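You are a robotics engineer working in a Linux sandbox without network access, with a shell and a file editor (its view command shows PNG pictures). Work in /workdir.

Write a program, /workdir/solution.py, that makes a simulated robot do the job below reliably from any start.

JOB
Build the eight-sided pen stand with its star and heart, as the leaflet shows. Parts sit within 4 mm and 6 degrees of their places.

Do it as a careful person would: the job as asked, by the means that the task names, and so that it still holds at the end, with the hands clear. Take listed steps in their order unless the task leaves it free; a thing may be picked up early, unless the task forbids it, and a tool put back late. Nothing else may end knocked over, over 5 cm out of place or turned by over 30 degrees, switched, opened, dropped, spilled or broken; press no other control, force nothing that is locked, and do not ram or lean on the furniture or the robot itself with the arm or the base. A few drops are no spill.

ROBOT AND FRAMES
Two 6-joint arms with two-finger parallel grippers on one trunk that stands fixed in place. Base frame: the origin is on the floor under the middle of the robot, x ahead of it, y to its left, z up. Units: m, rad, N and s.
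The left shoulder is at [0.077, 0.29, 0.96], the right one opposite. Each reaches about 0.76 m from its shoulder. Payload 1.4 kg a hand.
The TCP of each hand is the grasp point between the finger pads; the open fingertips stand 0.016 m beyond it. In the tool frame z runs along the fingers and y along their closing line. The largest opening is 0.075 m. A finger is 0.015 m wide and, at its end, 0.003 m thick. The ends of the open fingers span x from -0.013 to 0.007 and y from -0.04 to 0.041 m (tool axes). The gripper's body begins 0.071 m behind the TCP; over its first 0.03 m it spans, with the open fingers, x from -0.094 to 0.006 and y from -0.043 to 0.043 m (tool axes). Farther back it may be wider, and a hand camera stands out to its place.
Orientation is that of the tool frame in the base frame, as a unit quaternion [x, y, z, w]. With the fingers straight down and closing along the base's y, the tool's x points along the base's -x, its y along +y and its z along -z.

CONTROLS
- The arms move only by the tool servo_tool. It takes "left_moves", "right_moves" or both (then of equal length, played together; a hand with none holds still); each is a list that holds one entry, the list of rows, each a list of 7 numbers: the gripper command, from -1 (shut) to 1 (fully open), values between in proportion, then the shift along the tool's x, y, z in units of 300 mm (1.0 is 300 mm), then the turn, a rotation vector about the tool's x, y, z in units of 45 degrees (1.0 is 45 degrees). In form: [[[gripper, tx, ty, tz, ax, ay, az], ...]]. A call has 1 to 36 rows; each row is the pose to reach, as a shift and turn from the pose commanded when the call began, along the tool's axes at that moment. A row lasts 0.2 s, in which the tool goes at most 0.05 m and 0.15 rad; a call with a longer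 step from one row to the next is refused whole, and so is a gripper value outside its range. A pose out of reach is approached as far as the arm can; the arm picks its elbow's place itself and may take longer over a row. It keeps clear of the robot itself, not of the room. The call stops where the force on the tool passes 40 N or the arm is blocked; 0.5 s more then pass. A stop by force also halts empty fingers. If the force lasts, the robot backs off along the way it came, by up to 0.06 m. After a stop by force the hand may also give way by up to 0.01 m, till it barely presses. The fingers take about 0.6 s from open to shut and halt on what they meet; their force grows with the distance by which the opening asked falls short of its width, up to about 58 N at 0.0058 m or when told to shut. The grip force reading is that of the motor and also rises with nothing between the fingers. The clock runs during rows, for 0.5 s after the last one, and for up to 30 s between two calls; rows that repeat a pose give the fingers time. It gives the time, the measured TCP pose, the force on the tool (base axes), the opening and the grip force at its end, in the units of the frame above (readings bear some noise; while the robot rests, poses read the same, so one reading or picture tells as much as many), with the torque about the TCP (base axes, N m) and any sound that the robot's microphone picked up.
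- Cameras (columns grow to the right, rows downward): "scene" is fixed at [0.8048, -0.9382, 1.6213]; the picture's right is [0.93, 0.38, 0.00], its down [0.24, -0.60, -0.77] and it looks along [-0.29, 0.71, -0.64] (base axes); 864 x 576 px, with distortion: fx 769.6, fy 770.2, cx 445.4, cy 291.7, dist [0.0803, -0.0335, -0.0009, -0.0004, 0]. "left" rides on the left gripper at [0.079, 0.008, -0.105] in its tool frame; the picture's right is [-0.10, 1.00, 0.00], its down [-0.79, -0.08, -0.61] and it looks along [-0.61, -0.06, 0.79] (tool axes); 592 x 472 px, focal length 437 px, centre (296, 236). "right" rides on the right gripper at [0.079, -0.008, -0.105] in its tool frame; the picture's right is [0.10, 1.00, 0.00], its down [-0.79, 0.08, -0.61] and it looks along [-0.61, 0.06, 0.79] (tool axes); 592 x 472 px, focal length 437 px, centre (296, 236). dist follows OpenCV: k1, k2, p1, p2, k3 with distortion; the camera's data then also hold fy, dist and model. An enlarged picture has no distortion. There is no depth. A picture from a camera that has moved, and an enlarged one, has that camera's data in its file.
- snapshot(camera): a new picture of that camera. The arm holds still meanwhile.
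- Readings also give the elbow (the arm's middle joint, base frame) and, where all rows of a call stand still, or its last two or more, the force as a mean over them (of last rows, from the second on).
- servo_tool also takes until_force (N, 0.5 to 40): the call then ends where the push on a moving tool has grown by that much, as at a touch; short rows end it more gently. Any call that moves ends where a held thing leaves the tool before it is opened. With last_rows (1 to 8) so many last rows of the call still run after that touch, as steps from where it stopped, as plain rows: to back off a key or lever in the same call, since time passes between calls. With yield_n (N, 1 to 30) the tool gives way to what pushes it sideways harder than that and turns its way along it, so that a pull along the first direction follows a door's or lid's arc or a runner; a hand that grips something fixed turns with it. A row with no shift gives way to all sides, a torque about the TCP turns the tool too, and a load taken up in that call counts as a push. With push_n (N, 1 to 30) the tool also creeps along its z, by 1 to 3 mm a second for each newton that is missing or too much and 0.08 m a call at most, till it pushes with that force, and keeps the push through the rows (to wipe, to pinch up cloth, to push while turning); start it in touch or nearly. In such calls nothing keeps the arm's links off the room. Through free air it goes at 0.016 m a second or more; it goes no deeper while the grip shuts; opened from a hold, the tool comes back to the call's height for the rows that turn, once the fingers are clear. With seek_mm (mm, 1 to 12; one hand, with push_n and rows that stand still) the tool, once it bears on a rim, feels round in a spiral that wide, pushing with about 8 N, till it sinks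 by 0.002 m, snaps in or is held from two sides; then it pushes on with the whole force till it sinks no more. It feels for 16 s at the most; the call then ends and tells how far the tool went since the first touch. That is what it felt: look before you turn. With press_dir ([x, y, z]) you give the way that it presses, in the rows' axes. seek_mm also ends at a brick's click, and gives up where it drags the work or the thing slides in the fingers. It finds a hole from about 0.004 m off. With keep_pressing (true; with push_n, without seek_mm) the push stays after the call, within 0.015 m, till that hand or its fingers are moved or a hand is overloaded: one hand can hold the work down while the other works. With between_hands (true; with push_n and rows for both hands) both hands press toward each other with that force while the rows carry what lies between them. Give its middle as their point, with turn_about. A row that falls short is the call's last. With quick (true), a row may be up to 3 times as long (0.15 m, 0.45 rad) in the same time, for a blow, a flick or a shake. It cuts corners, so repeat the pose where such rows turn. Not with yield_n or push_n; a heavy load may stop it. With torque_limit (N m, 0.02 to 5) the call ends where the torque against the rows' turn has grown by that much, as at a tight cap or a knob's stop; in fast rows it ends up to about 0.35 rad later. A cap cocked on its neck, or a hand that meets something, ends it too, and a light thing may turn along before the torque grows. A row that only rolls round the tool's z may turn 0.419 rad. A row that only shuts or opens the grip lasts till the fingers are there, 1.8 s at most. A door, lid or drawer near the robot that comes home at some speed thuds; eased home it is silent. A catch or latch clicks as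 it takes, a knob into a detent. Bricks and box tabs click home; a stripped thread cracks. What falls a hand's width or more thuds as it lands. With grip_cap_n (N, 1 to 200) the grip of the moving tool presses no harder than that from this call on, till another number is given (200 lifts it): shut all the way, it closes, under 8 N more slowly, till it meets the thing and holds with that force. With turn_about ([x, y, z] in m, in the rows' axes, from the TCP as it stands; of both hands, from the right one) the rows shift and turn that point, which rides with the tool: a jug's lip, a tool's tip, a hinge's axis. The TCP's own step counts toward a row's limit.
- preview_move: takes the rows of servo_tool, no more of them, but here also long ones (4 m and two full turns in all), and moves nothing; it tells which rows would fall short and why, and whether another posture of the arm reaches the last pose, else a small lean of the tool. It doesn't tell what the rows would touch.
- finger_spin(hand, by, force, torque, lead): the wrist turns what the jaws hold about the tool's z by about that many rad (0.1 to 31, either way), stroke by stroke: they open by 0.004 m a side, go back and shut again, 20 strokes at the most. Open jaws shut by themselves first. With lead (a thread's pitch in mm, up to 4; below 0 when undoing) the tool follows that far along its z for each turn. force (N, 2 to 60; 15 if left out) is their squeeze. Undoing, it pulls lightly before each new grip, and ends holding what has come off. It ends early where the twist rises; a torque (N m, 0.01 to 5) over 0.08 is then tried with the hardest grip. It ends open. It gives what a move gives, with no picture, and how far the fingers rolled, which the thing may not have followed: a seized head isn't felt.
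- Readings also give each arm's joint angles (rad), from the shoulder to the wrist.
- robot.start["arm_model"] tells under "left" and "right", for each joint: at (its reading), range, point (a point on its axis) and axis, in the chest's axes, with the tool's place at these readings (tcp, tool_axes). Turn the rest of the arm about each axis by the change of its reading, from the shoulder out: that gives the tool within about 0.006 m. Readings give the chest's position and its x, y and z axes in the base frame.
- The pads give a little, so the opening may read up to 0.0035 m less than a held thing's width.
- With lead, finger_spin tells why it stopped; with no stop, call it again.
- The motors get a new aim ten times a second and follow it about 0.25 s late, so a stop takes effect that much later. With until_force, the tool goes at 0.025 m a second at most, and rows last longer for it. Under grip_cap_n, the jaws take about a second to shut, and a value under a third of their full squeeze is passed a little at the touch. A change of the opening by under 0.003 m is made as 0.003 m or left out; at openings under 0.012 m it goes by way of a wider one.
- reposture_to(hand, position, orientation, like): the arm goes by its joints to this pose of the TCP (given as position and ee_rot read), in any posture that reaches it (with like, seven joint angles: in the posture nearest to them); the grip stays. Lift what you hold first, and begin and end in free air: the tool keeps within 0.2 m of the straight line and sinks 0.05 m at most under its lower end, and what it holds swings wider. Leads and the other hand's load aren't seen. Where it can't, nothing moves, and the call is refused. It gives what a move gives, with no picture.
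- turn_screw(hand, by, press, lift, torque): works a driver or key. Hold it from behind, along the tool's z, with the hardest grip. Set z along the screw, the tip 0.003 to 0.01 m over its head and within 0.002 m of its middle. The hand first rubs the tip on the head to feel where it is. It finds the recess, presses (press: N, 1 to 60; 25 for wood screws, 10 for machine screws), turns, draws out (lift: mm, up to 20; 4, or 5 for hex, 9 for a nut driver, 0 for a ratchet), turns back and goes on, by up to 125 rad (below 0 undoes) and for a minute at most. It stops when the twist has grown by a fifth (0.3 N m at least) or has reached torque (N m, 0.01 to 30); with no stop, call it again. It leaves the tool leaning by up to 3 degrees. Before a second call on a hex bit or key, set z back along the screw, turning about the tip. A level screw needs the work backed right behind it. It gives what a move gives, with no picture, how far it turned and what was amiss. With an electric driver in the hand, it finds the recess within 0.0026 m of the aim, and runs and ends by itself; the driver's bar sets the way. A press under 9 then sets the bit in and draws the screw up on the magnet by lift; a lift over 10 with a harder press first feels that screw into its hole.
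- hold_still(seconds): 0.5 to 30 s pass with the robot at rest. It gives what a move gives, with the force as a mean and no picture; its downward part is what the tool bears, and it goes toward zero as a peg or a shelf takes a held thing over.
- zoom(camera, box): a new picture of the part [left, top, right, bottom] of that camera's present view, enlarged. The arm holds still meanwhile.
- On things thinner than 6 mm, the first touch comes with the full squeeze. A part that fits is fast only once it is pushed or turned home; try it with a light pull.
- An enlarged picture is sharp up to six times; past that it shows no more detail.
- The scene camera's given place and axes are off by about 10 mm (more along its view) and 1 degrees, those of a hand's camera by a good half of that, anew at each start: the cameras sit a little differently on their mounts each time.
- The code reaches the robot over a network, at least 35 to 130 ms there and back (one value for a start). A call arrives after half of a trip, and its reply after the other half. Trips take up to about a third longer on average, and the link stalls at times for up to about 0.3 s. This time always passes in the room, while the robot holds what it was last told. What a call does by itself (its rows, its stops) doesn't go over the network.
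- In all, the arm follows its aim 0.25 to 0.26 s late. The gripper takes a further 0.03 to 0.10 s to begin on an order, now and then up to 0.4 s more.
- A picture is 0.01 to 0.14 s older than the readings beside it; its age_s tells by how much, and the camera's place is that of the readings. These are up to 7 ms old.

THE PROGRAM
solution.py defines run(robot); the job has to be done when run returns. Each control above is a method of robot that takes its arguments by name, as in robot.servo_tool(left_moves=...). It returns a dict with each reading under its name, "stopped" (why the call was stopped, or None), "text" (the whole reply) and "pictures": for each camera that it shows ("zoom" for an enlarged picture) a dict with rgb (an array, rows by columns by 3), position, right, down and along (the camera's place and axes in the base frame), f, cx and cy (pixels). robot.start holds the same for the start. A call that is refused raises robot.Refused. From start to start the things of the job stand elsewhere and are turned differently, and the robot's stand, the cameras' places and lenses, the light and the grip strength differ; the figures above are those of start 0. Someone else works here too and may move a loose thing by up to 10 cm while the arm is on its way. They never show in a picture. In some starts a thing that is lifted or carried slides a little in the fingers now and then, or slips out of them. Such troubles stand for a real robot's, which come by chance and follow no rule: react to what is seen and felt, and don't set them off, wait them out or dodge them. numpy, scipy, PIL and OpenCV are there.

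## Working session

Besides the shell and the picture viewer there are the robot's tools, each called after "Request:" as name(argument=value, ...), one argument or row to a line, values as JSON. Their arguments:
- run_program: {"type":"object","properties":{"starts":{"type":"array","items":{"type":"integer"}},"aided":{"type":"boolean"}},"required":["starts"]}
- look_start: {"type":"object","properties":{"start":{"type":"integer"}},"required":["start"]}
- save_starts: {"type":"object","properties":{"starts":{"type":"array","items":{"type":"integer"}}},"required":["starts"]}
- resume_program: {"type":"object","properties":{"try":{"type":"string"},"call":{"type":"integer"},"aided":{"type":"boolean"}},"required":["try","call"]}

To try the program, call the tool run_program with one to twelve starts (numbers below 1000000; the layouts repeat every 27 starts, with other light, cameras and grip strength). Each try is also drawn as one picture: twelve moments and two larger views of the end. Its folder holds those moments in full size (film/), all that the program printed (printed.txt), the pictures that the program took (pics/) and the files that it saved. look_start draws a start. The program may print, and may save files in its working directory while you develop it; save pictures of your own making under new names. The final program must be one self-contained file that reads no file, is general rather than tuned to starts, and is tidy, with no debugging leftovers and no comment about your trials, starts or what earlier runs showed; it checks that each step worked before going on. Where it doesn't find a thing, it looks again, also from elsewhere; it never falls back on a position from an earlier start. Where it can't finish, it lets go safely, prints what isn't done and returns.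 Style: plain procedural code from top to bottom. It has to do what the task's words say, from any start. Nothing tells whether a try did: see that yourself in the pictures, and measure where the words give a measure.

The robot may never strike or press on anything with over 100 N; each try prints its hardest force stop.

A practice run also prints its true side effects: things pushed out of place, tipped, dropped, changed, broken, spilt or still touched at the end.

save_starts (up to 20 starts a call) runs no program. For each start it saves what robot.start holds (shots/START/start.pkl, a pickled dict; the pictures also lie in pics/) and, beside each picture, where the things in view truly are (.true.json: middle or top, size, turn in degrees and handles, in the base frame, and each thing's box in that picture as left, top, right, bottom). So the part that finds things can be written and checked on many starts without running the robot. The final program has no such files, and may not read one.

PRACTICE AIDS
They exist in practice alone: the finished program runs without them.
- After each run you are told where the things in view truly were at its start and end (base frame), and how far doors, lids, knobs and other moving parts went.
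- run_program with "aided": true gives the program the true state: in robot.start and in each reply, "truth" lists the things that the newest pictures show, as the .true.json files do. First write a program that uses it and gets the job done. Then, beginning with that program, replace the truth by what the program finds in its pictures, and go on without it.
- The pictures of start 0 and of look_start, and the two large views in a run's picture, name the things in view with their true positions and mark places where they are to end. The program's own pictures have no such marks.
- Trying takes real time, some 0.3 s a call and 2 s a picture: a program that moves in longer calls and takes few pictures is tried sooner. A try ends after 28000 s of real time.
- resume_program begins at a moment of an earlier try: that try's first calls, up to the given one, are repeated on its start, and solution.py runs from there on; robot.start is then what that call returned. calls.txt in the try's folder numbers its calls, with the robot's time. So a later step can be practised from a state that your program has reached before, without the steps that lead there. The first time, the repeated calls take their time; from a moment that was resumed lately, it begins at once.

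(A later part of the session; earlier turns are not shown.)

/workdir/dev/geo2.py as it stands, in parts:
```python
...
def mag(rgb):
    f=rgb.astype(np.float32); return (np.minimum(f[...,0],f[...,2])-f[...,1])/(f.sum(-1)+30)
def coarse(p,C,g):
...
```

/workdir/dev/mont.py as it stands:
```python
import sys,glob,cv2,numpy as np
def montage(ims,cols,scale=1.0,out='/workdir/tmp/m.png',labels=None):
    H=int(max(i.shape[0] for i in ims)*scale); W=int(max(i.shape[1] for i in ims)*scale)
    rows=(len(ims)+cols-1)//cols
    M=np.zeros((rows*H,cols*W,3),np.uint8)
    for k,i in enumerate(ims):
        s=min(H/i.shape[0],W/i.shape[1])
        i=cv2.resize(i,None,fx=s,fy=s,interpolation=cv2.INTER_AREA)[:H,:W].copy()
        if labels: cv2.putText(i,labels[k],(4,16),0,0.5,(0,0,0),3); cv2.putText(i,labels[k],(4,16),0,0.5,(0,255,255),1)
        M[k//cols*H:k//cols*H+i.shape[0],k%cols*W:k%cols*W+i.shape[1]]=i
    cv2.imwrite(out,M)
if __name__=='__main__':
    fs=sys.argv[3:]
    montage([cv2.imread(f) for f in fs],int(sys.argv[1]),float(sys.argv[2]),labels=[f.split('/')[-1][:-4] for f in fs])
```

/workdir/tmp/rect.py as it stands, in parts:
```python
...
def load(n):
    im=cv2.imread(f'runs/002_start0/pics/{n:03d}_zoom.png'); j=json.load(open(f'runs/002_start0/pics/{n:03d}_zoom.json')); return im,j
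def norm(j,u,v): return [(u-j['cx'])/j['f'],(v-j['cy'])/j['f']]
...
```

View /workdir/tmp/m.png

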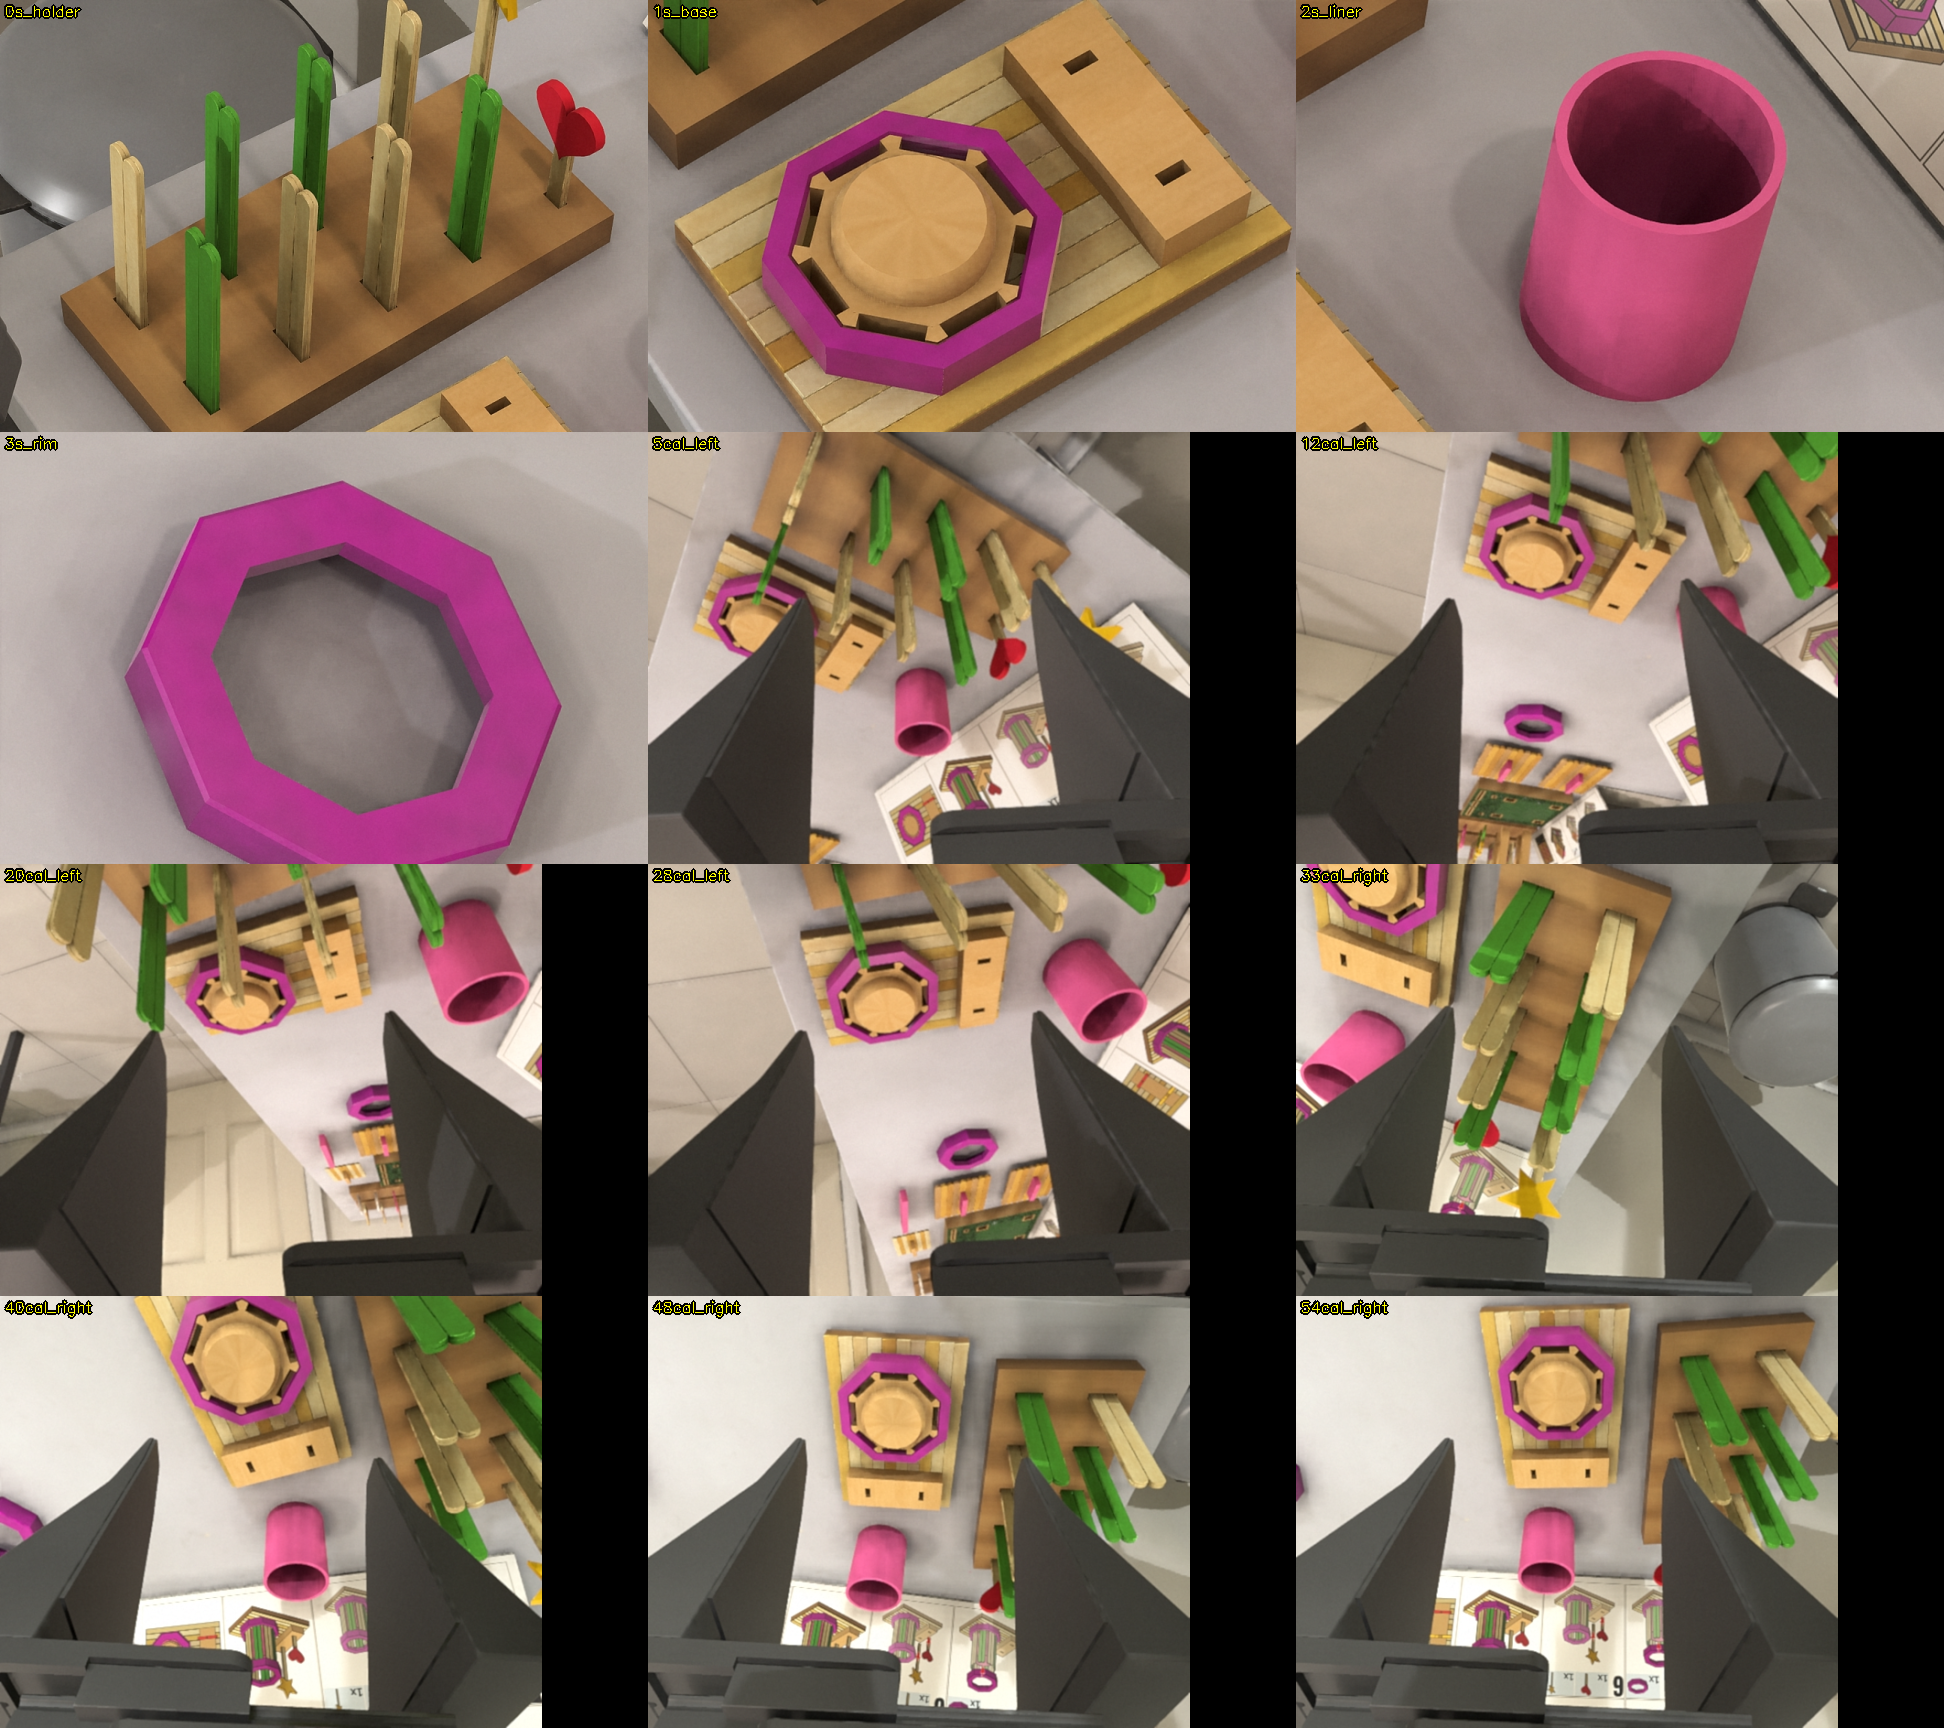

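```bash
cd /workdir; cat > tmp/col.py <<'E'
import json,pickle,numpy as np,glob,cv2,sys
sys.path.insert(0,'dev')
from mont import montage
np.set_printoptions(precision=2,suppress=True,linewidth=200)
def wb(rgb):
    f=rgb.reshape(-1,3).astype(np.float32); s=f.sum(1); f=f[(s>np.percentile(s,50))&(f.max(1)<250)]
    return np.median(f/f.mean(1,keepdims=True),0),np.median(f.mean(1))
ims=[]
H=np.zeros((300,720))
for s in range(20):
    st=pickle.load(open(f'shots/{s}/start.pkl','rb'))
    print(s,[ (c,wb(st['pictures'][c]['rgb'])) for c in('scene','left','right')])
    for c in('scene','left','right'):
        p=st['pictures'][c]['rgb']; g,v=wb(p)
        q=(p/g/v).astype(np.float32)
        hsv=cv2.cvtColor(q,cv2.COLOR_RGB2HSV)
        m=hsv[...,2]>0.25
        np.add.at(H,((np.clip(hsv[...,1][m],0,.999)*300).astype(int),(((hsv[...,0][m]+180)%360)*2).astype(int)%720),1)
im=cv2.applyColorMap(np.clip(np.log1p(H)*30,0,255).astype(np.uint8),cv2.COLORMAP_JET)
im=cv2.resize(im,None,fx=2,fy=2)
for h in range(-180,180,20): cv2.putText(im,str(h),((h+180)*4,590),0,.4,(255,255,255)); cv2.line(im,((h+180)*4,560),((h+180)*4,600),(255,255,255))
for s in range(1,10): cv2.putText(im,'%.1f'%(s/10),(0,s*60),0,.4,(255,255,255))
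cv2.imwrite('tmp/a.png',im)
E
python3 tmp/col.py | sed 's/array//g; s/dtype=float32//g; s/np.float32//g' | cut -c1-200
```

```text
0 [('scene', (([1.07, 1.03, 0.89], ), (192.33333))), ('left', (([1.03, 1.03, 0.94], ), (159.0))), ('right', (([1.06, 1.02, 0.91], ), (190.33333)))]
1 [('scene', (([1.11, 1.01, 0.87], ), (195.0))), ('left', (([1.12, 1.01, 0.87], ), (180.33333))), ('right', (([1.09, 1.02, 0.89], ), (167.33333)))]
2 [('scene', (([1.08, 1.02, 0.9 ], ), (174.66667))), ('left', (([1.06, 1.02, 0.92], ), (155.66667))), ('right', (([1.06, 1.02, 0.92], ), (143.66667)))]
3 [('scene', (([1.08, 1.  , 0.92], ), (160.66667))), ('left', (([1.07, 1.  , 0.93], ), (128.33333))), ('right', (([1.06, 1.  , 0.93], ), (162.66667)))]
4 [('scene', (([1.11, 1.01, 0.88], ), (177.33333))), ('left', (([1.06, 1.02, 0.91], ), (150.0))), ('right', (([1.11, 1.01, 0.88], ), (145.33333)))]
5 [('scene', (([1.06, 1.02, 0.92], ), (185.33333))), ('left', (([0.95, 1.04, 1.01], ), (177.66667))), ('right', (([1.09, 1.01, 0.9 ], ), (176.0)))]
6 [('scene', (([1.12, 1.01, 0.87], ), (173.66667))), ('left', (([1.09, 1.01, 0.9 ], ), (161.66667))), ('right', (([1.09, 1.01, 0.91], ), (165.33333)))]
7 [('scene', (([1.04, 1.02, 0.94], ), (192.0))), ('left', (([1.04, 1.02, 0.94], ), (149.66667))), ('right', (([1.09, 1.01, 0.9 ], ), (172.0)))]
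8 [('scene', (([1.05, 1.02, 0.93], ), (182.33333))), ('left', (([1.07, 1.02, 0.92], ), (150.66667))), ('right', (([1.01, 1.03, 0.96], ), (143.33333)))]
9 [('scene', (([1.1 , 1.01, 0.89], ), (156.66667))), ('left', (([1.09, 1.02, 0.89], ), (157.66667))), ('right', (([1.08, 1.01, 0.91], ), (162.0)))]
10 [('scene', (([1.06, 1.03, 0.91], ), (179.66667))), ('left', (([1.1 , 1.02, 0.88], ), (130.66667))), ('right', (([1.09, 1.02, 0.89], ), (146.33333)))]
11 [('scene', (([1.03, 1.02, 0.95], ), (175.33333))), ('left', (([1.06, 1.  , 0.94], ), (152.33333))), ('right', (([1.05, 1.01, 0.93], ), (146.66667)))]
12 [('scene', (([1.07, 1.01, 0.93], ), (179.66667))), ('left', (([1.09, 1.  , 0.91], ), (146.66667))), ('right', (([1.06, 1.02, 0.92], ), (168.33333)))]
13 [('scene', (([1.11, 1.01, 0.88], ), (160.66667))), ('left', (([1.06, 1.02, 0.93], ), (124.0))), ('right', (([1.03, 1.03, 0.94], ), (179.66667)))]
14 [('scene', (([1.02, 1.01, 0.97], ), (169.66667))), ('left', (([1.  , 1.02, 0.98], ), (126.0))), ('right', (([1.03, 1.01, 0.96], ), (150.0)))]
15 [('scene', (([1.05, 1.02, 0.92], ), (132.33333))), ('left', (([1.05, 1.02, 0.93], ), (143.33333))), ('right', (([1.06, 1.02, 0.92], ), (129.33333)))]
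16 [('scene', (([1.07, 1.01, 0.92], ), (168.33333))), ('left', (([1.05, 1.02, 0.93], ), (146.0))), ('right', (([1.07, 1.  , 0.92], ), (158.0)))]
17 [('scene', (([1.02, 1.02, 0.96], ), (158.0))), ('left', (([1.04, 1.02, 0.94], ), (164.0))), ('right', (([1.02, 1.01, 0.97], ), (154.66667)))]
18 [('scene', (([1.07, 1.03, 0.9 ], ), (154.0))), ('left', (([1.1 , 1.01, 0.89], ), (157.66667))), ('right', (([1.09, 1.03, 0.89], ), (147.0)))]
19 [('scene', (([1.12, 1.02, 0.86], ), (162.0))), ('left', (([1.08, 1.02, 0.9 ], ), (136.33333))), ('right', (([1.08, 1.01, 0.91], ), (125.0)))]
```

View /workdir/tmp/a.png

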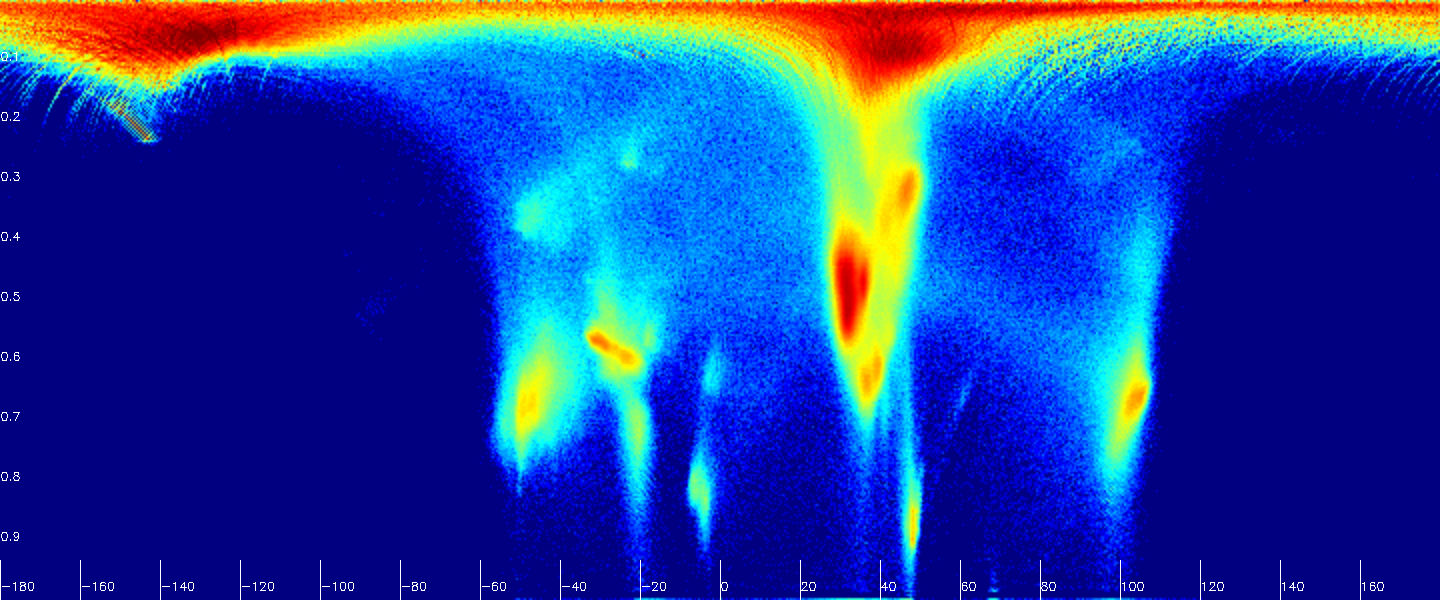

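```bash
mkdir -p /workdir/src; cd /workdir; cat > src/a_geo.py <<'E'
import cv2
import numpy as np
from scipy.spatial.transform import Rotation

MM = 0.001
DEG = np.pi / 180
UP = np.array([0.0, 0.0, 1.0])


# ---------------------------------------------------------------- poses

def rot(vector):
    return Rotation.from_rotvec(vector).as_matrix()


def rotvec(matrix):
    return Rotation.from_matrix(matrix[:3, :3]).as_rotvec()


def pose(position=(0, 0, 0), axes=np.eye(3)):
    result = np.eye(4)
    result[:3, :3] = axes
    result[:3, 3] = position
    return result


def shift(x=0.0, y=0.0, z=0.0):
    return pose((x, y, z))


def turn(x=0.0, y=0.0, z=0.0):
    return pose(axes=rot((x, y, z)))


def inv(frame):
    return pose(-frame[:3, :3].T @ frame[:3, 3], frame[:3, :3].T)


def carry(frame, points):
    return np.asarray(points) @ frame[:3, :3].T + frame[:3, 3]


def wrap(angle, period=2 * np.pi):
    return (angle + period / 2) % period - period / 2


def yaw_of(frame):
    return np.arctan2(frame[1, 0], frame[0, 0])


def lean_of(frame):
    return np.arccos(np.clip(frame[2, 2], -1, 1))


def unit(vectors):
    return vectors / np.maximum(np.linalg.norm(vectors, axis=-1, keepdims=True), 1e-12)
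E
cat > src/b_shapes.py <<'E'


# ---------------------------------------------------------------- shapes of the parts (outlines in mm)

OTHER, DARK, MAGENTA, PINK, RED, WOOD, PALE, YELLOW, GREEN, STRIPED = range(10)
SHOWS_AS = np.eye(10, dtype=np.float32)
SHOWS_AS[STRIPED, [WOOD, PALE, YELLOW]] = 1
SHOWS_AS[WOOD, PALE] = SHOWS_AS[PALE, WOOD] = 0.4
SHOWS_AS[MAGENTA, PINK] = SHOWS_AS[PINK, MAGENTA] = SHOWS_AS[PINK, RED] = 0.2
STANDING = turn(x=90 * DEG)


def prism(outline, low, high, colour, frame=np.eye(4)):
    """A convex solid: its bounding planes, and points along its edges with their directions."""
    outline = np.asarray(outline, float) * MM
    low, high = low * MM, high * MM
    sides = np.roll(outline, -1, 0) - outline
    normals = unit(sides[:, ::-1] * [1, -1])
    normals *= np.sign(((outline - outline.mean(0)) * normals).sum())
    planes = np.r_[np.c_[normals, np.zeros(len(outline)), -(normals * outline).sum(1)],
                   [[0, 0, 1, -high], [0, 0, -1, low]]]
    edges = [(np.r_[corner, z], np.r_[side, 0]) for corner, side in zip(outline, sides) for z in (low, high)]
    edges += [(np.r_[corner, low], (high - low) * UP) for corner in outline]
    points, ways = [], []
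    for start, way in edges:
        count = max(1, round(np.linalg.norm(way) / (2.5 * MM)))
        points += [start + way * (k + 0.5) / count for k in range(count)]
        ways += [way] * count
    points = carry(frame, points)
    middle = (points.min(0) + points.max(0)) / 2
    return dict(planes=planes @ inv(frame), points=points, ways=unit(np.array(ways)) @ frame[:3, :3].T,
                middle=middle, radius=np.linalg.norm(points - middle, axis=1).max() + 2 * MM, colour=colour)


def box(x0, x1, y0, y1):
    return [(x0, y0), (x1, y0), (x1, y1), (x0, y1)]


def circle(radius, count=32, centre=(0, 0)):
    angles = (np.arange(count) + 0.5) * 2 * np.pi / count
    return np.c_[np.cos(angles), np.sin(angles)] * radius + centre


def octagon_wall(inner, outer, low, high, colour):
    slope = np.tan(22.5 * DEG)
    side = [(inner, -inner * slope), (outer, -outer * slope), (outer, outer * slope), (inner, inner * slope)]
    return [prism(side, low, high, colour, turn(z=k * 45 * DEG)) for k in range(8)]


def base_shape():
    """The origin lies on the table, under the middle of the ring; the block lies toward -x."""
    post = [(29.3, 10.15), (34.8, 10.15), (34.8, 14.41), (31.78, 17.43), (27.9, 13.54)]
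    return ([prism(box(-104, 52, -52, 52), 0, 12.7, STRIPED), prism(box(-94, -62, -42, 42), 12.7, 28.8, WOOD),
             prism(circle(29.3 / np.cos(22.5 * DEG), 8), 12.7, 28.7, WOOD),
             prism(circle(24.5, 16), 28.7, 37, WOOD), prism(circle(21.7, 16), 37, 40.7, WOOD)]
            + [prism(post, 12.7, 28.7, WOOD, turn(z=k * 45 * DEG)) for k in range(8)]
            + octagon_wall(34.8, 42, 12.7, 28.7, MAGENTA))


def stave_shape(colour, width=19.5, thick=4, length=114):
    """The origin is the middle of the foot; the faces look along y."""
    radius = width / 4
    angles = np.linspace(0, np.pi, 6)
    stick = np.r_[[(-radius, 0), (radius, 0)], np.c_[np.cos(angles), np.sin(angles)] * radius + (0, length - radius)]
    return [prism(stick + (side * radius, 0), -thick / 2, thick / 2, colour, STANDING) for side in (-1, 1)]


def star_shape():
    tips = [26.8 * np.array([np.sin(a), np.cos(a)]) for a in np.arange(5) * 72 * DEG]
    dips = [11.5 * np.array([np.sin(a), np.cos(a)]) for a in (np.arange(5) * 72 + 36) * DEG]
    return [prism(box(-4.75, 4.75, 0, 105), -1, 1, PALE, STANDING)] + [
        prism(np.array([(0, 0), dips[k - 1], tips[k], dips[k]]) + (0, 110.2), -2.5, 2.5, YELLOW, STANDING)
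        for k in range(5)]


def heart_shape():
    lobe = np.array([(0, 42), (13, 54), (18.5, 62), (19.5, 68), (17, 74.5), (10, 77), (3.5, 74.5), (0, 69)])
    return [prism(box(-4.75, 4.75, 0, 55), -1, 1, PALE, STANDING)] + [
        prism(lobe * (side, 1), -2.5, 2.5, RED, STANDING) for side in (-1, 1)]


SHAPES = dict(base=base_shape(), holder=[prism(box(-52, 52, -112, 112), 0, 20, WOOD)],
              liner=[prism(circle(28.05, 40), 0, 72, PINK)],
              rim=octagon_wall(26, 36, 12, 18, MAGENTA) + octagon_wall(36, 40, 0, 17.5, MAGENTA),
              plain=stave_shape(PALE), green=stave_shape(GREEN), star=star_shape(), heart=heart_shape())
E
cat > src/c_vision.py <<'E'


# ---------------------------------------------------------------- matching shapes with pictures
# A view holds a picture, its colour classes and its camera. A thing is a pair (kind, pose).

def white_of(rgb):
    pixels = rgb.reshape(-1, 3).astype(np.float32)
    level = pixels.sum(1)
    return np.median(pixels[(level >= np.median(level)) & (pixels.max(1) < 252)], 0)


def make_view(picture, white):
    rgb = cv2.GaussianBlur(picture["rgb"].astype(np.float32), (0, 0), 0.7) / white
    hue, strength, light = cv2.split(cv2.cvtColor(rgb, cv2.COLOR_RGB2HSV))
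    hue = (hue + 180) % 360 - 180
    classes = np.select(
        [(light < 0.12) | ((light < 0.45) & (strength < 0.3)), strength < 0.19, hue < -80, hue < -37, hue < -12,
         hue < 14, (hue > 43) & (hue < 60) & (strength > 0.7), hue < 38, hue < 68, hue < 150],
        [DARK, OTHER, OTHER, MAGENTA, PINK, RED, YELLOW, WOOD, PALE, GREEN], OTHER).astype(np.uint8)
    left, _, right = np.linalg.svd(np.c_[picture["right"], picture["down"], picture["along"]])
    return dict(rgb=rgb, classes=classes, f=picture["f"], centre=np.array([picture["cx"], picture["cy"]]) - 0.5,
                size=np.array(classes.shape[::-1]), camera=pose(picture["position"], left @ right))


def project(view, points):
    seen = carry(inv(view["camera"]), points)
    return view["centre"] + view["f"] * seen[..., :2] / np.maximum(seen[..., 2:], 0.005)


def rays_of(view, pixels):
    flat = (pixels - view["centre"]) / view["f"]
    return unit(np.c_[flat, np.ones(len(flat))]) @ view["camera"][:3, :3].T


def within(view, pixels, margin=0):
    return ((pixels >= margin) & (pixels <= view["size"] - 1 - margin)).all(-1)


def classes_at(view, pixels):
    spot = np.clip(np.rint(pixels).astype(int), 0, view["size"] - 1)
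    return view["classes"][spot[..., 1], spot[..., 0]]


def trace(view, pixels, things):
    """Distance, colour and number of the first thing that each pixel's ray meets."""
    rays = rays_of(view, pixels)
    depth, colour, owner = np.full(len(rays), np.inf), np.full(len(rays), OTHER), np.full(len(rays), -1)
    for number, (kind, frame) in enumerate(things):
        eye, ways = carry(inv(frame), view["camera"][:3, 3]), rays @ frame[:3, :3]
        for solid in SHAPES[kind]:
            middle = solid["middle"] - eye
            near = np.flatnonzero(ways @ middle > np.sqrt(max(middle @ middle - solid["radius"] ** 2, 0)))
            slope = ways[near] @ solid["planes"][:, :3].T + 1e-12
            reach = -(solid["planes"][:, :3] @ eye + solid["planes"][:, 3]) / slope
            enter, leave = np.where(slope < 0, reach, 0).max(1), np.where(slope > 0, reach, 9).min(1)
            hit = (enter < leave) & (enter < depth[near])
            depth[near[hit]], colour[near[hit]], owner[near[hit]] = enter[hit], solid["colour"], number
    return depth, colour, owner


def outline_of(view, things, others):
    """Visible edge points of the things at which two colours meet, with those colours."""
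    points = np.vstack([carry(frame, solid["points"]) for kind, frame in things for solid in SHAPES[kind]])
    ways = np.vstack([solid["ways"] @ frame[:3, :3].T for kind, frame in things for solid in SHAPES[kind]])
    pixels = project(view, points)
    keep = within(view, pixels, 2)
    points, ways, pixels = points[keep], ways[keep], pixels[keep]
    normals = unit(project(view, points + 1e-4 * ways) - pixels)[:, ::-1] * [1, -1]
    distance = np.linalg.norm(points - view["camera"][:3, 3], axis=1)
    step = normals * (0.06 * MM * view["f"] / distance)[:, None]
    depth, colour, _ = (x.reshape(2, -1) for x in trace(view, np.r_[pixels - step, pixels + step], things + others))
    keep = (colour[0] != colour[1]) & (np.abs(depth.min(0) - distance) < 2.5 * MM)
    return points[keep], normals[keep], colour[0, keep], colour[1, keep]


def find_edges(view, outline, reach):
    """Looks across each edge point for the change between its two colours. Gives offsets and weights."""
    points, normals, before, after = outline
    step = max(0.5, reach / 20)
    gap = max(2, round(2 / step))
    count = int(reach / step) + 3 * gap
    offsets = np.arange(-count, count + 1) * step
    spots = (project(view, points)[:, None] + offsets[None, :, None] * normals[:, None]).astype(np.float32)
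    seen = classes_at(view, spots)
    first, second = SHOWS_AS[before[:, None], seen], SHOWS_AS[after[:, None], seen]
    lit = seen != DARK
    first, second = (np.where((before == OTHER)[:, None], np.maximum(first, 0.6 * lit * (second == 0)), first),
                     np.where((after == OTHER)[:, None], np.maximum(second, 0.6 * lit * (first == 0)), second))
    fits = (np.roll(first, gap, 1) + np.roll(first, 2 * gap, 1)) * (np.roll(second, -gap, 1) + np.roll(second, -2 * gap, 1)) / 4
    colours = cv2.remap(view["rgb"], spots[..., 0], spots[..., 1], cv2.INTER_LINEAR, borderMode=cv2.BORDER_REPLICATE)
    slope = np.linalg.norm(np.roll(colours, -2, 1) - np.roll(colours, 2, 1), axis=2)
    peak = (slope >= np.roll(slope, 1, 1)) & (slope > np.roll(slope, -1, 1)) & (np.abs(offsets) <= reach)
    score = peak * fits * np.minimum(slope / 0.15, 1) * np.sqrt(slope) * np.exp(-0.7 * (offsets / reach) ** 2)
    rows, best = np.arange(len(points)), np.clip(score.argmax(1), 1, len(offsets) - 2)
    a, b, c = slope[rows, best - 1], slope[rows, best], slope[rows, best + 1]
    found = offsets[best] + step * np.clip(0.5 * (a - c) / np.minimum(a - 2 * b + c, -1e-6), -1, 1)
    return found, (score[rows, best] > 0) * fits[rows, best] * np.minimum(b / 0.1, 1)


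def fit(views, things, others, reaches, spread):
    """Moves the things as one body till their edges match the views.

    Reaches are the search widths of the rounds, in m; spread is how far the first thing's pose may be off
    (three shifts, three turns, in its own axes). Gives the motion and the share of edge points that match.
    """
    origin, change = things[0][1], np.zeros(6)
    share = 0.0
    for reach in reaches:
        here = origin @ pose(change[:3], rot(change[3:]))
        moved = [(kind, here @ inv(origin) @ frame) for kind, frame in things]
        slopes, errors, weights, widths = [np.zeros((0, 6))], [[]], [[]], [[]]
        for view in views:
            outline = outline_of(view, moved, others)
            points, normals = outline[:2]
            if len(points) < 4:
                continue
            pixels = project(view, points)
            scale = view["f"] / np.linalg.norm(points - view["camera"][:3, 3], axis=1).mean()
            found, weight = find_edges(view, outline, max(reach * scale, 1.5))
            nudges = [origin @ pose(x[:3], rot(x[3:])) @ inv(here) for x in change + 1e-5 * np.eye(6)]
            slopes.append(np.array([((project(view, carry(nudge, points)) - pixels) * normals).sum(1)
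                                    for nudge in nudges]).T / (1e-5 * scale))
            errors.append(found / scale)
            weights.append(weight)
            widths.append(np.full(len(points), max(reach / 4, 0.4 / scale)))
        slopes, errors, weights, widths = (np.concatenate(x) for x in (slopes, errors, weights, widths))
        if (weights > 0).sum() < 8:
            return np.eye(4), 0.0
        step, stiffness = np.zeros(6), 1 / np.square(spread)
        for softness in (4, 2, 1, 1, 1, 1):
            trust = weights / (1 + ((errors - slopes @ step) / (softness * widths)) ** 2) ** 2 / (3 * widths) ** 2
            step = np.linalg.solve(slopes.T * trust @ slopes + np.diag(stiffness), slopes.T @ (trust * errors) - stiffness * change)
        change += step
        share = np.mean((weights > 0.1) & (np.abs(errors - slopes @ step) < 2.5 * widths))
    return origin @ pose(change[:3], rot(change[3:])) @ inv(origin), share


def slide(view, things, others, reach):
    """The shift in pixels, up to reach, that lays the things' colours best over the picture."""
    corners = project(view, np.vstack([carry(frame, solid["points"][::5]) for kind, frame in things for solid in SHAPES[kind]]))
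    low, high = np.maximum(corners.min(0), -reach), np.minimum(corners.max(0), view["size"] + reach)
    if (high - low).min() < 4:
        return np.zeros(2)
    cell = max(2.0, np.sqrt(np.prod(high - low)) / 70)
    low, high = low - 3 * cell, high + 3 * cell
    grid = np.stack(np.meshgrid(np.arange(low[0], high[0], cell), np.arange(low[1], high[1], cell)), -1)
    _, colour, owner = (x.reshape(grid.shape[:2]) for x in trace(view, grid.reshape(-1, 2), things + others))
    own = (owner >= 0) & (owner < len(things))
    around = cv2.dilate(own.astype(np.uint8), np.ones((7, 7))) > 0
    count = int(reach / cell) + 1
    wide = np.stack(np.meshgrid(*(low[i] + cell * np.arange(-count, grid.shape[1 - i] + count) for i in (0, 1))), -1)
    seen, valid = classes_at(view, wide), within(view, wide)
    score = np.zeros((2 * count + 1, 2 * count + 1), np.float32)
    for wanted in np.unique(colour[own]):
        mask = own & (colour == wanted)
        unlike = around & (SHOWS_AS[colour] @ SHOWS_AS[wanted] < 0.9)
        template = (mask - 0.5 * unlike) / np.sqrt(mask.sum() + 30)
        shown = np.where(valid & (seen != DARK), SHOWS_AS[wanted, seen], 0.3)
        score += cv2.matchTemplate(shown.astype(np.float32), template.astype(np.float32), cv2.TM_CCORR)
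    offsets = np.stack(np.meshgrid(*[np.arange(-count, count + 1) * cell] * 2), -1)
    score -= 0.1 * np.ptp(score) * np.square(offsets / reach).sum(-1)
    return offsets[np.unravel_index(score.argmax(), score.shape)]


def aim_camera(view, things, others, doubt):
    """Corrects the view's camera, which may be off by doubt (m, at the things), so that the things match."""
    middle = np.mean([frame[:3, 3] for _, frame in things], 0)
    distance = np.linalg.norm(middle - view["camera"][:3, 3])
    if doubt > 4 * MM:
        x, y = slide(view, things, others, doubt * view["f"] / distance) / view["f"]
        view["camera"] = view["camera"] @ turn(y, -x, 0)
    reaches = [r * MM for r in (12, 8, 6, 4, 3, 2, 1.2, 0.8) if r * MM <= max(doubt / 2.5, 3 * MM)]
    motion, share = fit([view], things, others, reaches, [doubt] * 3 + [min(doubt / 0.3, 4 * DEG)] * 3)
    view["camera"] = inv(motion) @ view["camera"]
    return share
E
cat > dev/lib.py <<'E'
import sys,pickle,json,glob,time
sys.path.insert(0,'/workdir/dev')
for _f in sorted(glob.glob('/workdir/src/[a-y]_*.py')): exec(compile(open(_f).read(),_f,'exec'))
from mont import montage
np.set_printoptions(precision=4,suppress=True,linewidth=200)
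def overlay(view,things,others=[],s=1,reach=2):
    im=np.clip(view['rgb'][...,::-1]*170,0,255).astype(np.uint8)
    im=cv2.resize(im,None,fx=s,fy=s,interpolation=cv2.INTER_CUBIC)
    o=outline_of(view,things,others)
    if len(o[0])==0: return im
    f,w=find_edges(view,o,reach)
    for u,ww in zip(project(view,o[0]),w):
        cv2.circle(im,tuple((((u+0.5)*s-0.5)*16).astype(int)),16,(0,255,0) if ww>0.1 else (255,0,0),-1,cv2.LINE_AA,4)
    return im
PAL=np.array([(160,160,160),(30,30,30),(200,0,200),(180,130,255),(0,0,255),(30,90,170),(170,220,240),(0,255,255),(0,180,0)],np.uint8)
def classim(view): return PAL[view['classes']]
def truth_of(s): return json.load(open(glob.glob(f'/workdir/shots/{s}/pics/*scene.true.json')[0]))['things']
def true_things(tr):
    out=[]
    for t in tr:
        k={'pen stand base':'base','card liner':'liner','eight-sided rim':'rim','card star':'star','card heart':'heart','plain stave':'plain','green stave':'green','stave holder':'holder'}.get(t['name'])
        if not k: continue
        F=pose(t['centre'])@turn(z=t['yaw']*DEG)@turn(x=-t['tilt']*DEG)@shift(0.026 if k=='base' else 0,0,-t['size'][2]/2)
        out.append((k,F))
    return out
E
cat > tmp/t1.py <<'E'
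exec(open('/workdir/dev/lib.py').read())
st=pickle.load(open('shots/12/start.pkl','rb'))
L=pickle.load(open('/workdir/runs/006_start12/log.pkl','rb'))
P=[(t,list(r['pictures'].values())[0]) for t,r,c in L if r.get('pictures')]
W={c:white_of(st['pictures'][c]['rgb']) for c in st['pictures']}
TH=true_things(truth_of(12)); print([k for k,_ in TH])
ims=[]
for i in [0,1,2,3,5,12,20,28,33,40,48,54]:
    t,p=P[i]; c='scene' if t[0]=='s' else t[4:]
    t0=time.time(); v=make_view(p,W[c]); C=v['camera'].copy()
    sh=aim_camera(v,TH,[],0.05)
    print(i,t,'%.2f'%sh,(v['camera']-C)[:3,3]*1000,rotvec(v['camera']@inv(C))/DEG,'%.2fs'%(time.time()-t0))
    ims.append(overlay(v,TH))
montage(ims,3,0.75)
E
python3 tmp/t1.py
```

```text
['base', 'liner', 'rim', 'star', 'heart', 'plain', 'green', 'plain', 'green', 'plain', 'green', 'plain', 'green', 'holder']
0 s_holder 0.80 [-3.3983 -1.9729 -7.3324] [ 0.3085 -0.6718  1.1513] 0.16s
1 s_base 0.71 [ 10.3011  -8.3471 -13.2651] [0.7912 0.0955 1.3854] 0.10s
2 s_liner 0.98 [-6.4759 -3.4498 -1.6776] [ 0.194  -0.9304  1.2063] 0.06s
3 s_rim 0.76 [-7.5724 27.0896  4.2168] [-1.5325 -0.8165  0.5994] 0.06s
5 cal_left 0.60 [10.8058 -1.6702 -4.1989] [ 1.9433 -0.5638 -1.2778] 0.21s
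12 cal_left 0.67 [10.2828 -3.0455 -3.2925] [ 2.0292 -0.9128 -1.0257] 0.16s
20 cal_left 0.67 [ 6.061  -8.8979  2.597 ] [ 2.5446 -0.8353 -0.8792] 0.16s
28 cal_left 0.76 [ 8.856  -6.8568 -1.6284] [ 2.155  -1.0437 -0.9014] 0.14s
33 cal_right 0.76 [11.0425 -1.2951  2.6427] [-1.2974  1.0478  3.3475] 0.17s
40 cal_right 0.69 [ 8.8575 -1.805   2.9005] [-0.6065  0.9718  3.4854] 0.15s
48 cal_right 0.66 [10.7951 -1.4989  2.5158] [-0.2362  1.2242  3.695 ] 0.18s
54 cal_right 0.66 [10.5213 -1.7155  2.7461] [-0.2529  0.9127  3.597 ] 0.18s
```

View /workdir/tmp/m.png

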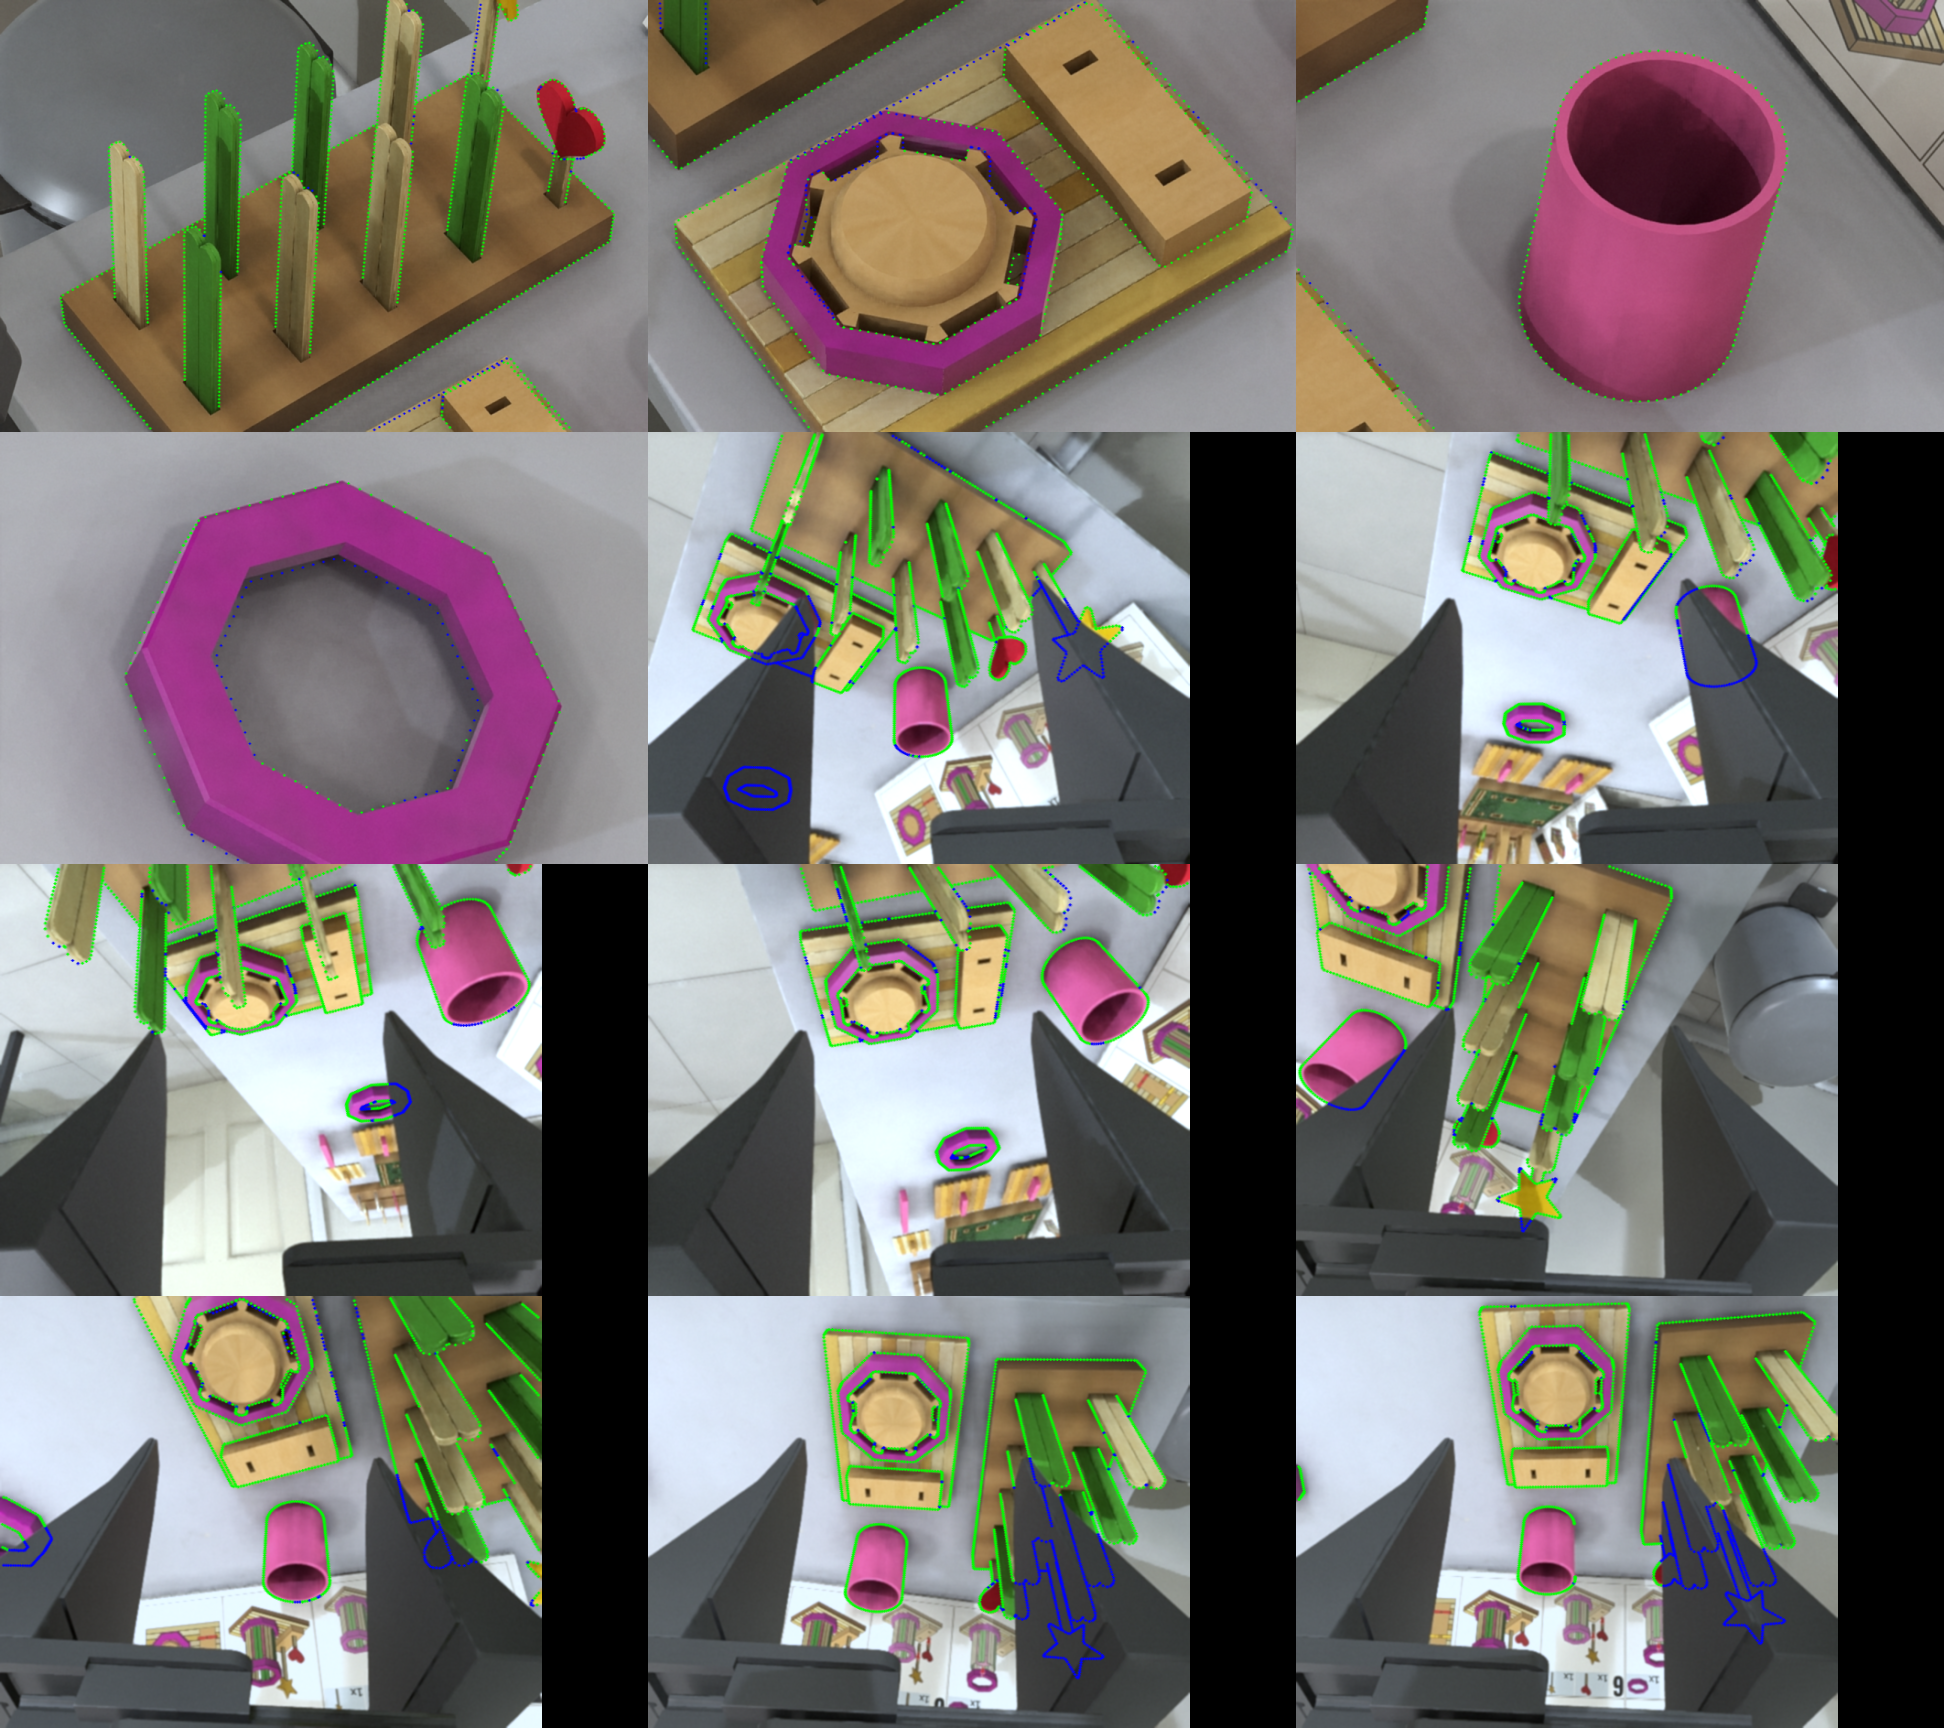

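```bash
cd /workdir; cat > tmp/t2.py <<'E'
exec(open('/workdir/dev/lib.py').read())
st=pickle.load(open('shots/12/start.pkl','rb'))
L=pickle.load(open('/workdir/runs/006_start12/log.pkl','rb'))
P=[(t,list(r['pictures'].values())[0]) for t,r,c in L if r.get('pictures')]
W={c:white_of(st['pictures'][c]['rgb']) for c in st['pictures']}
TH=true_things(truth_of(12))
ims=[]
for i in [0,1]:
    t,p=P[i]; v=make_view(p,W['scene']); aim_camera(v,TH,[],0.05)
    ims+= [overlay(v,TH),classim(v)]
for i in [61,62]:
    t,p=P[i]; v=make_view(p,W['right']); print(aim_camera(v,TH,[],0.04))
    ims+= [overlay(v,TH)]
montage(ims,2,1)
E
python3 tmp/t2.py
```

```text
0.8675
0.6915297092288243
```

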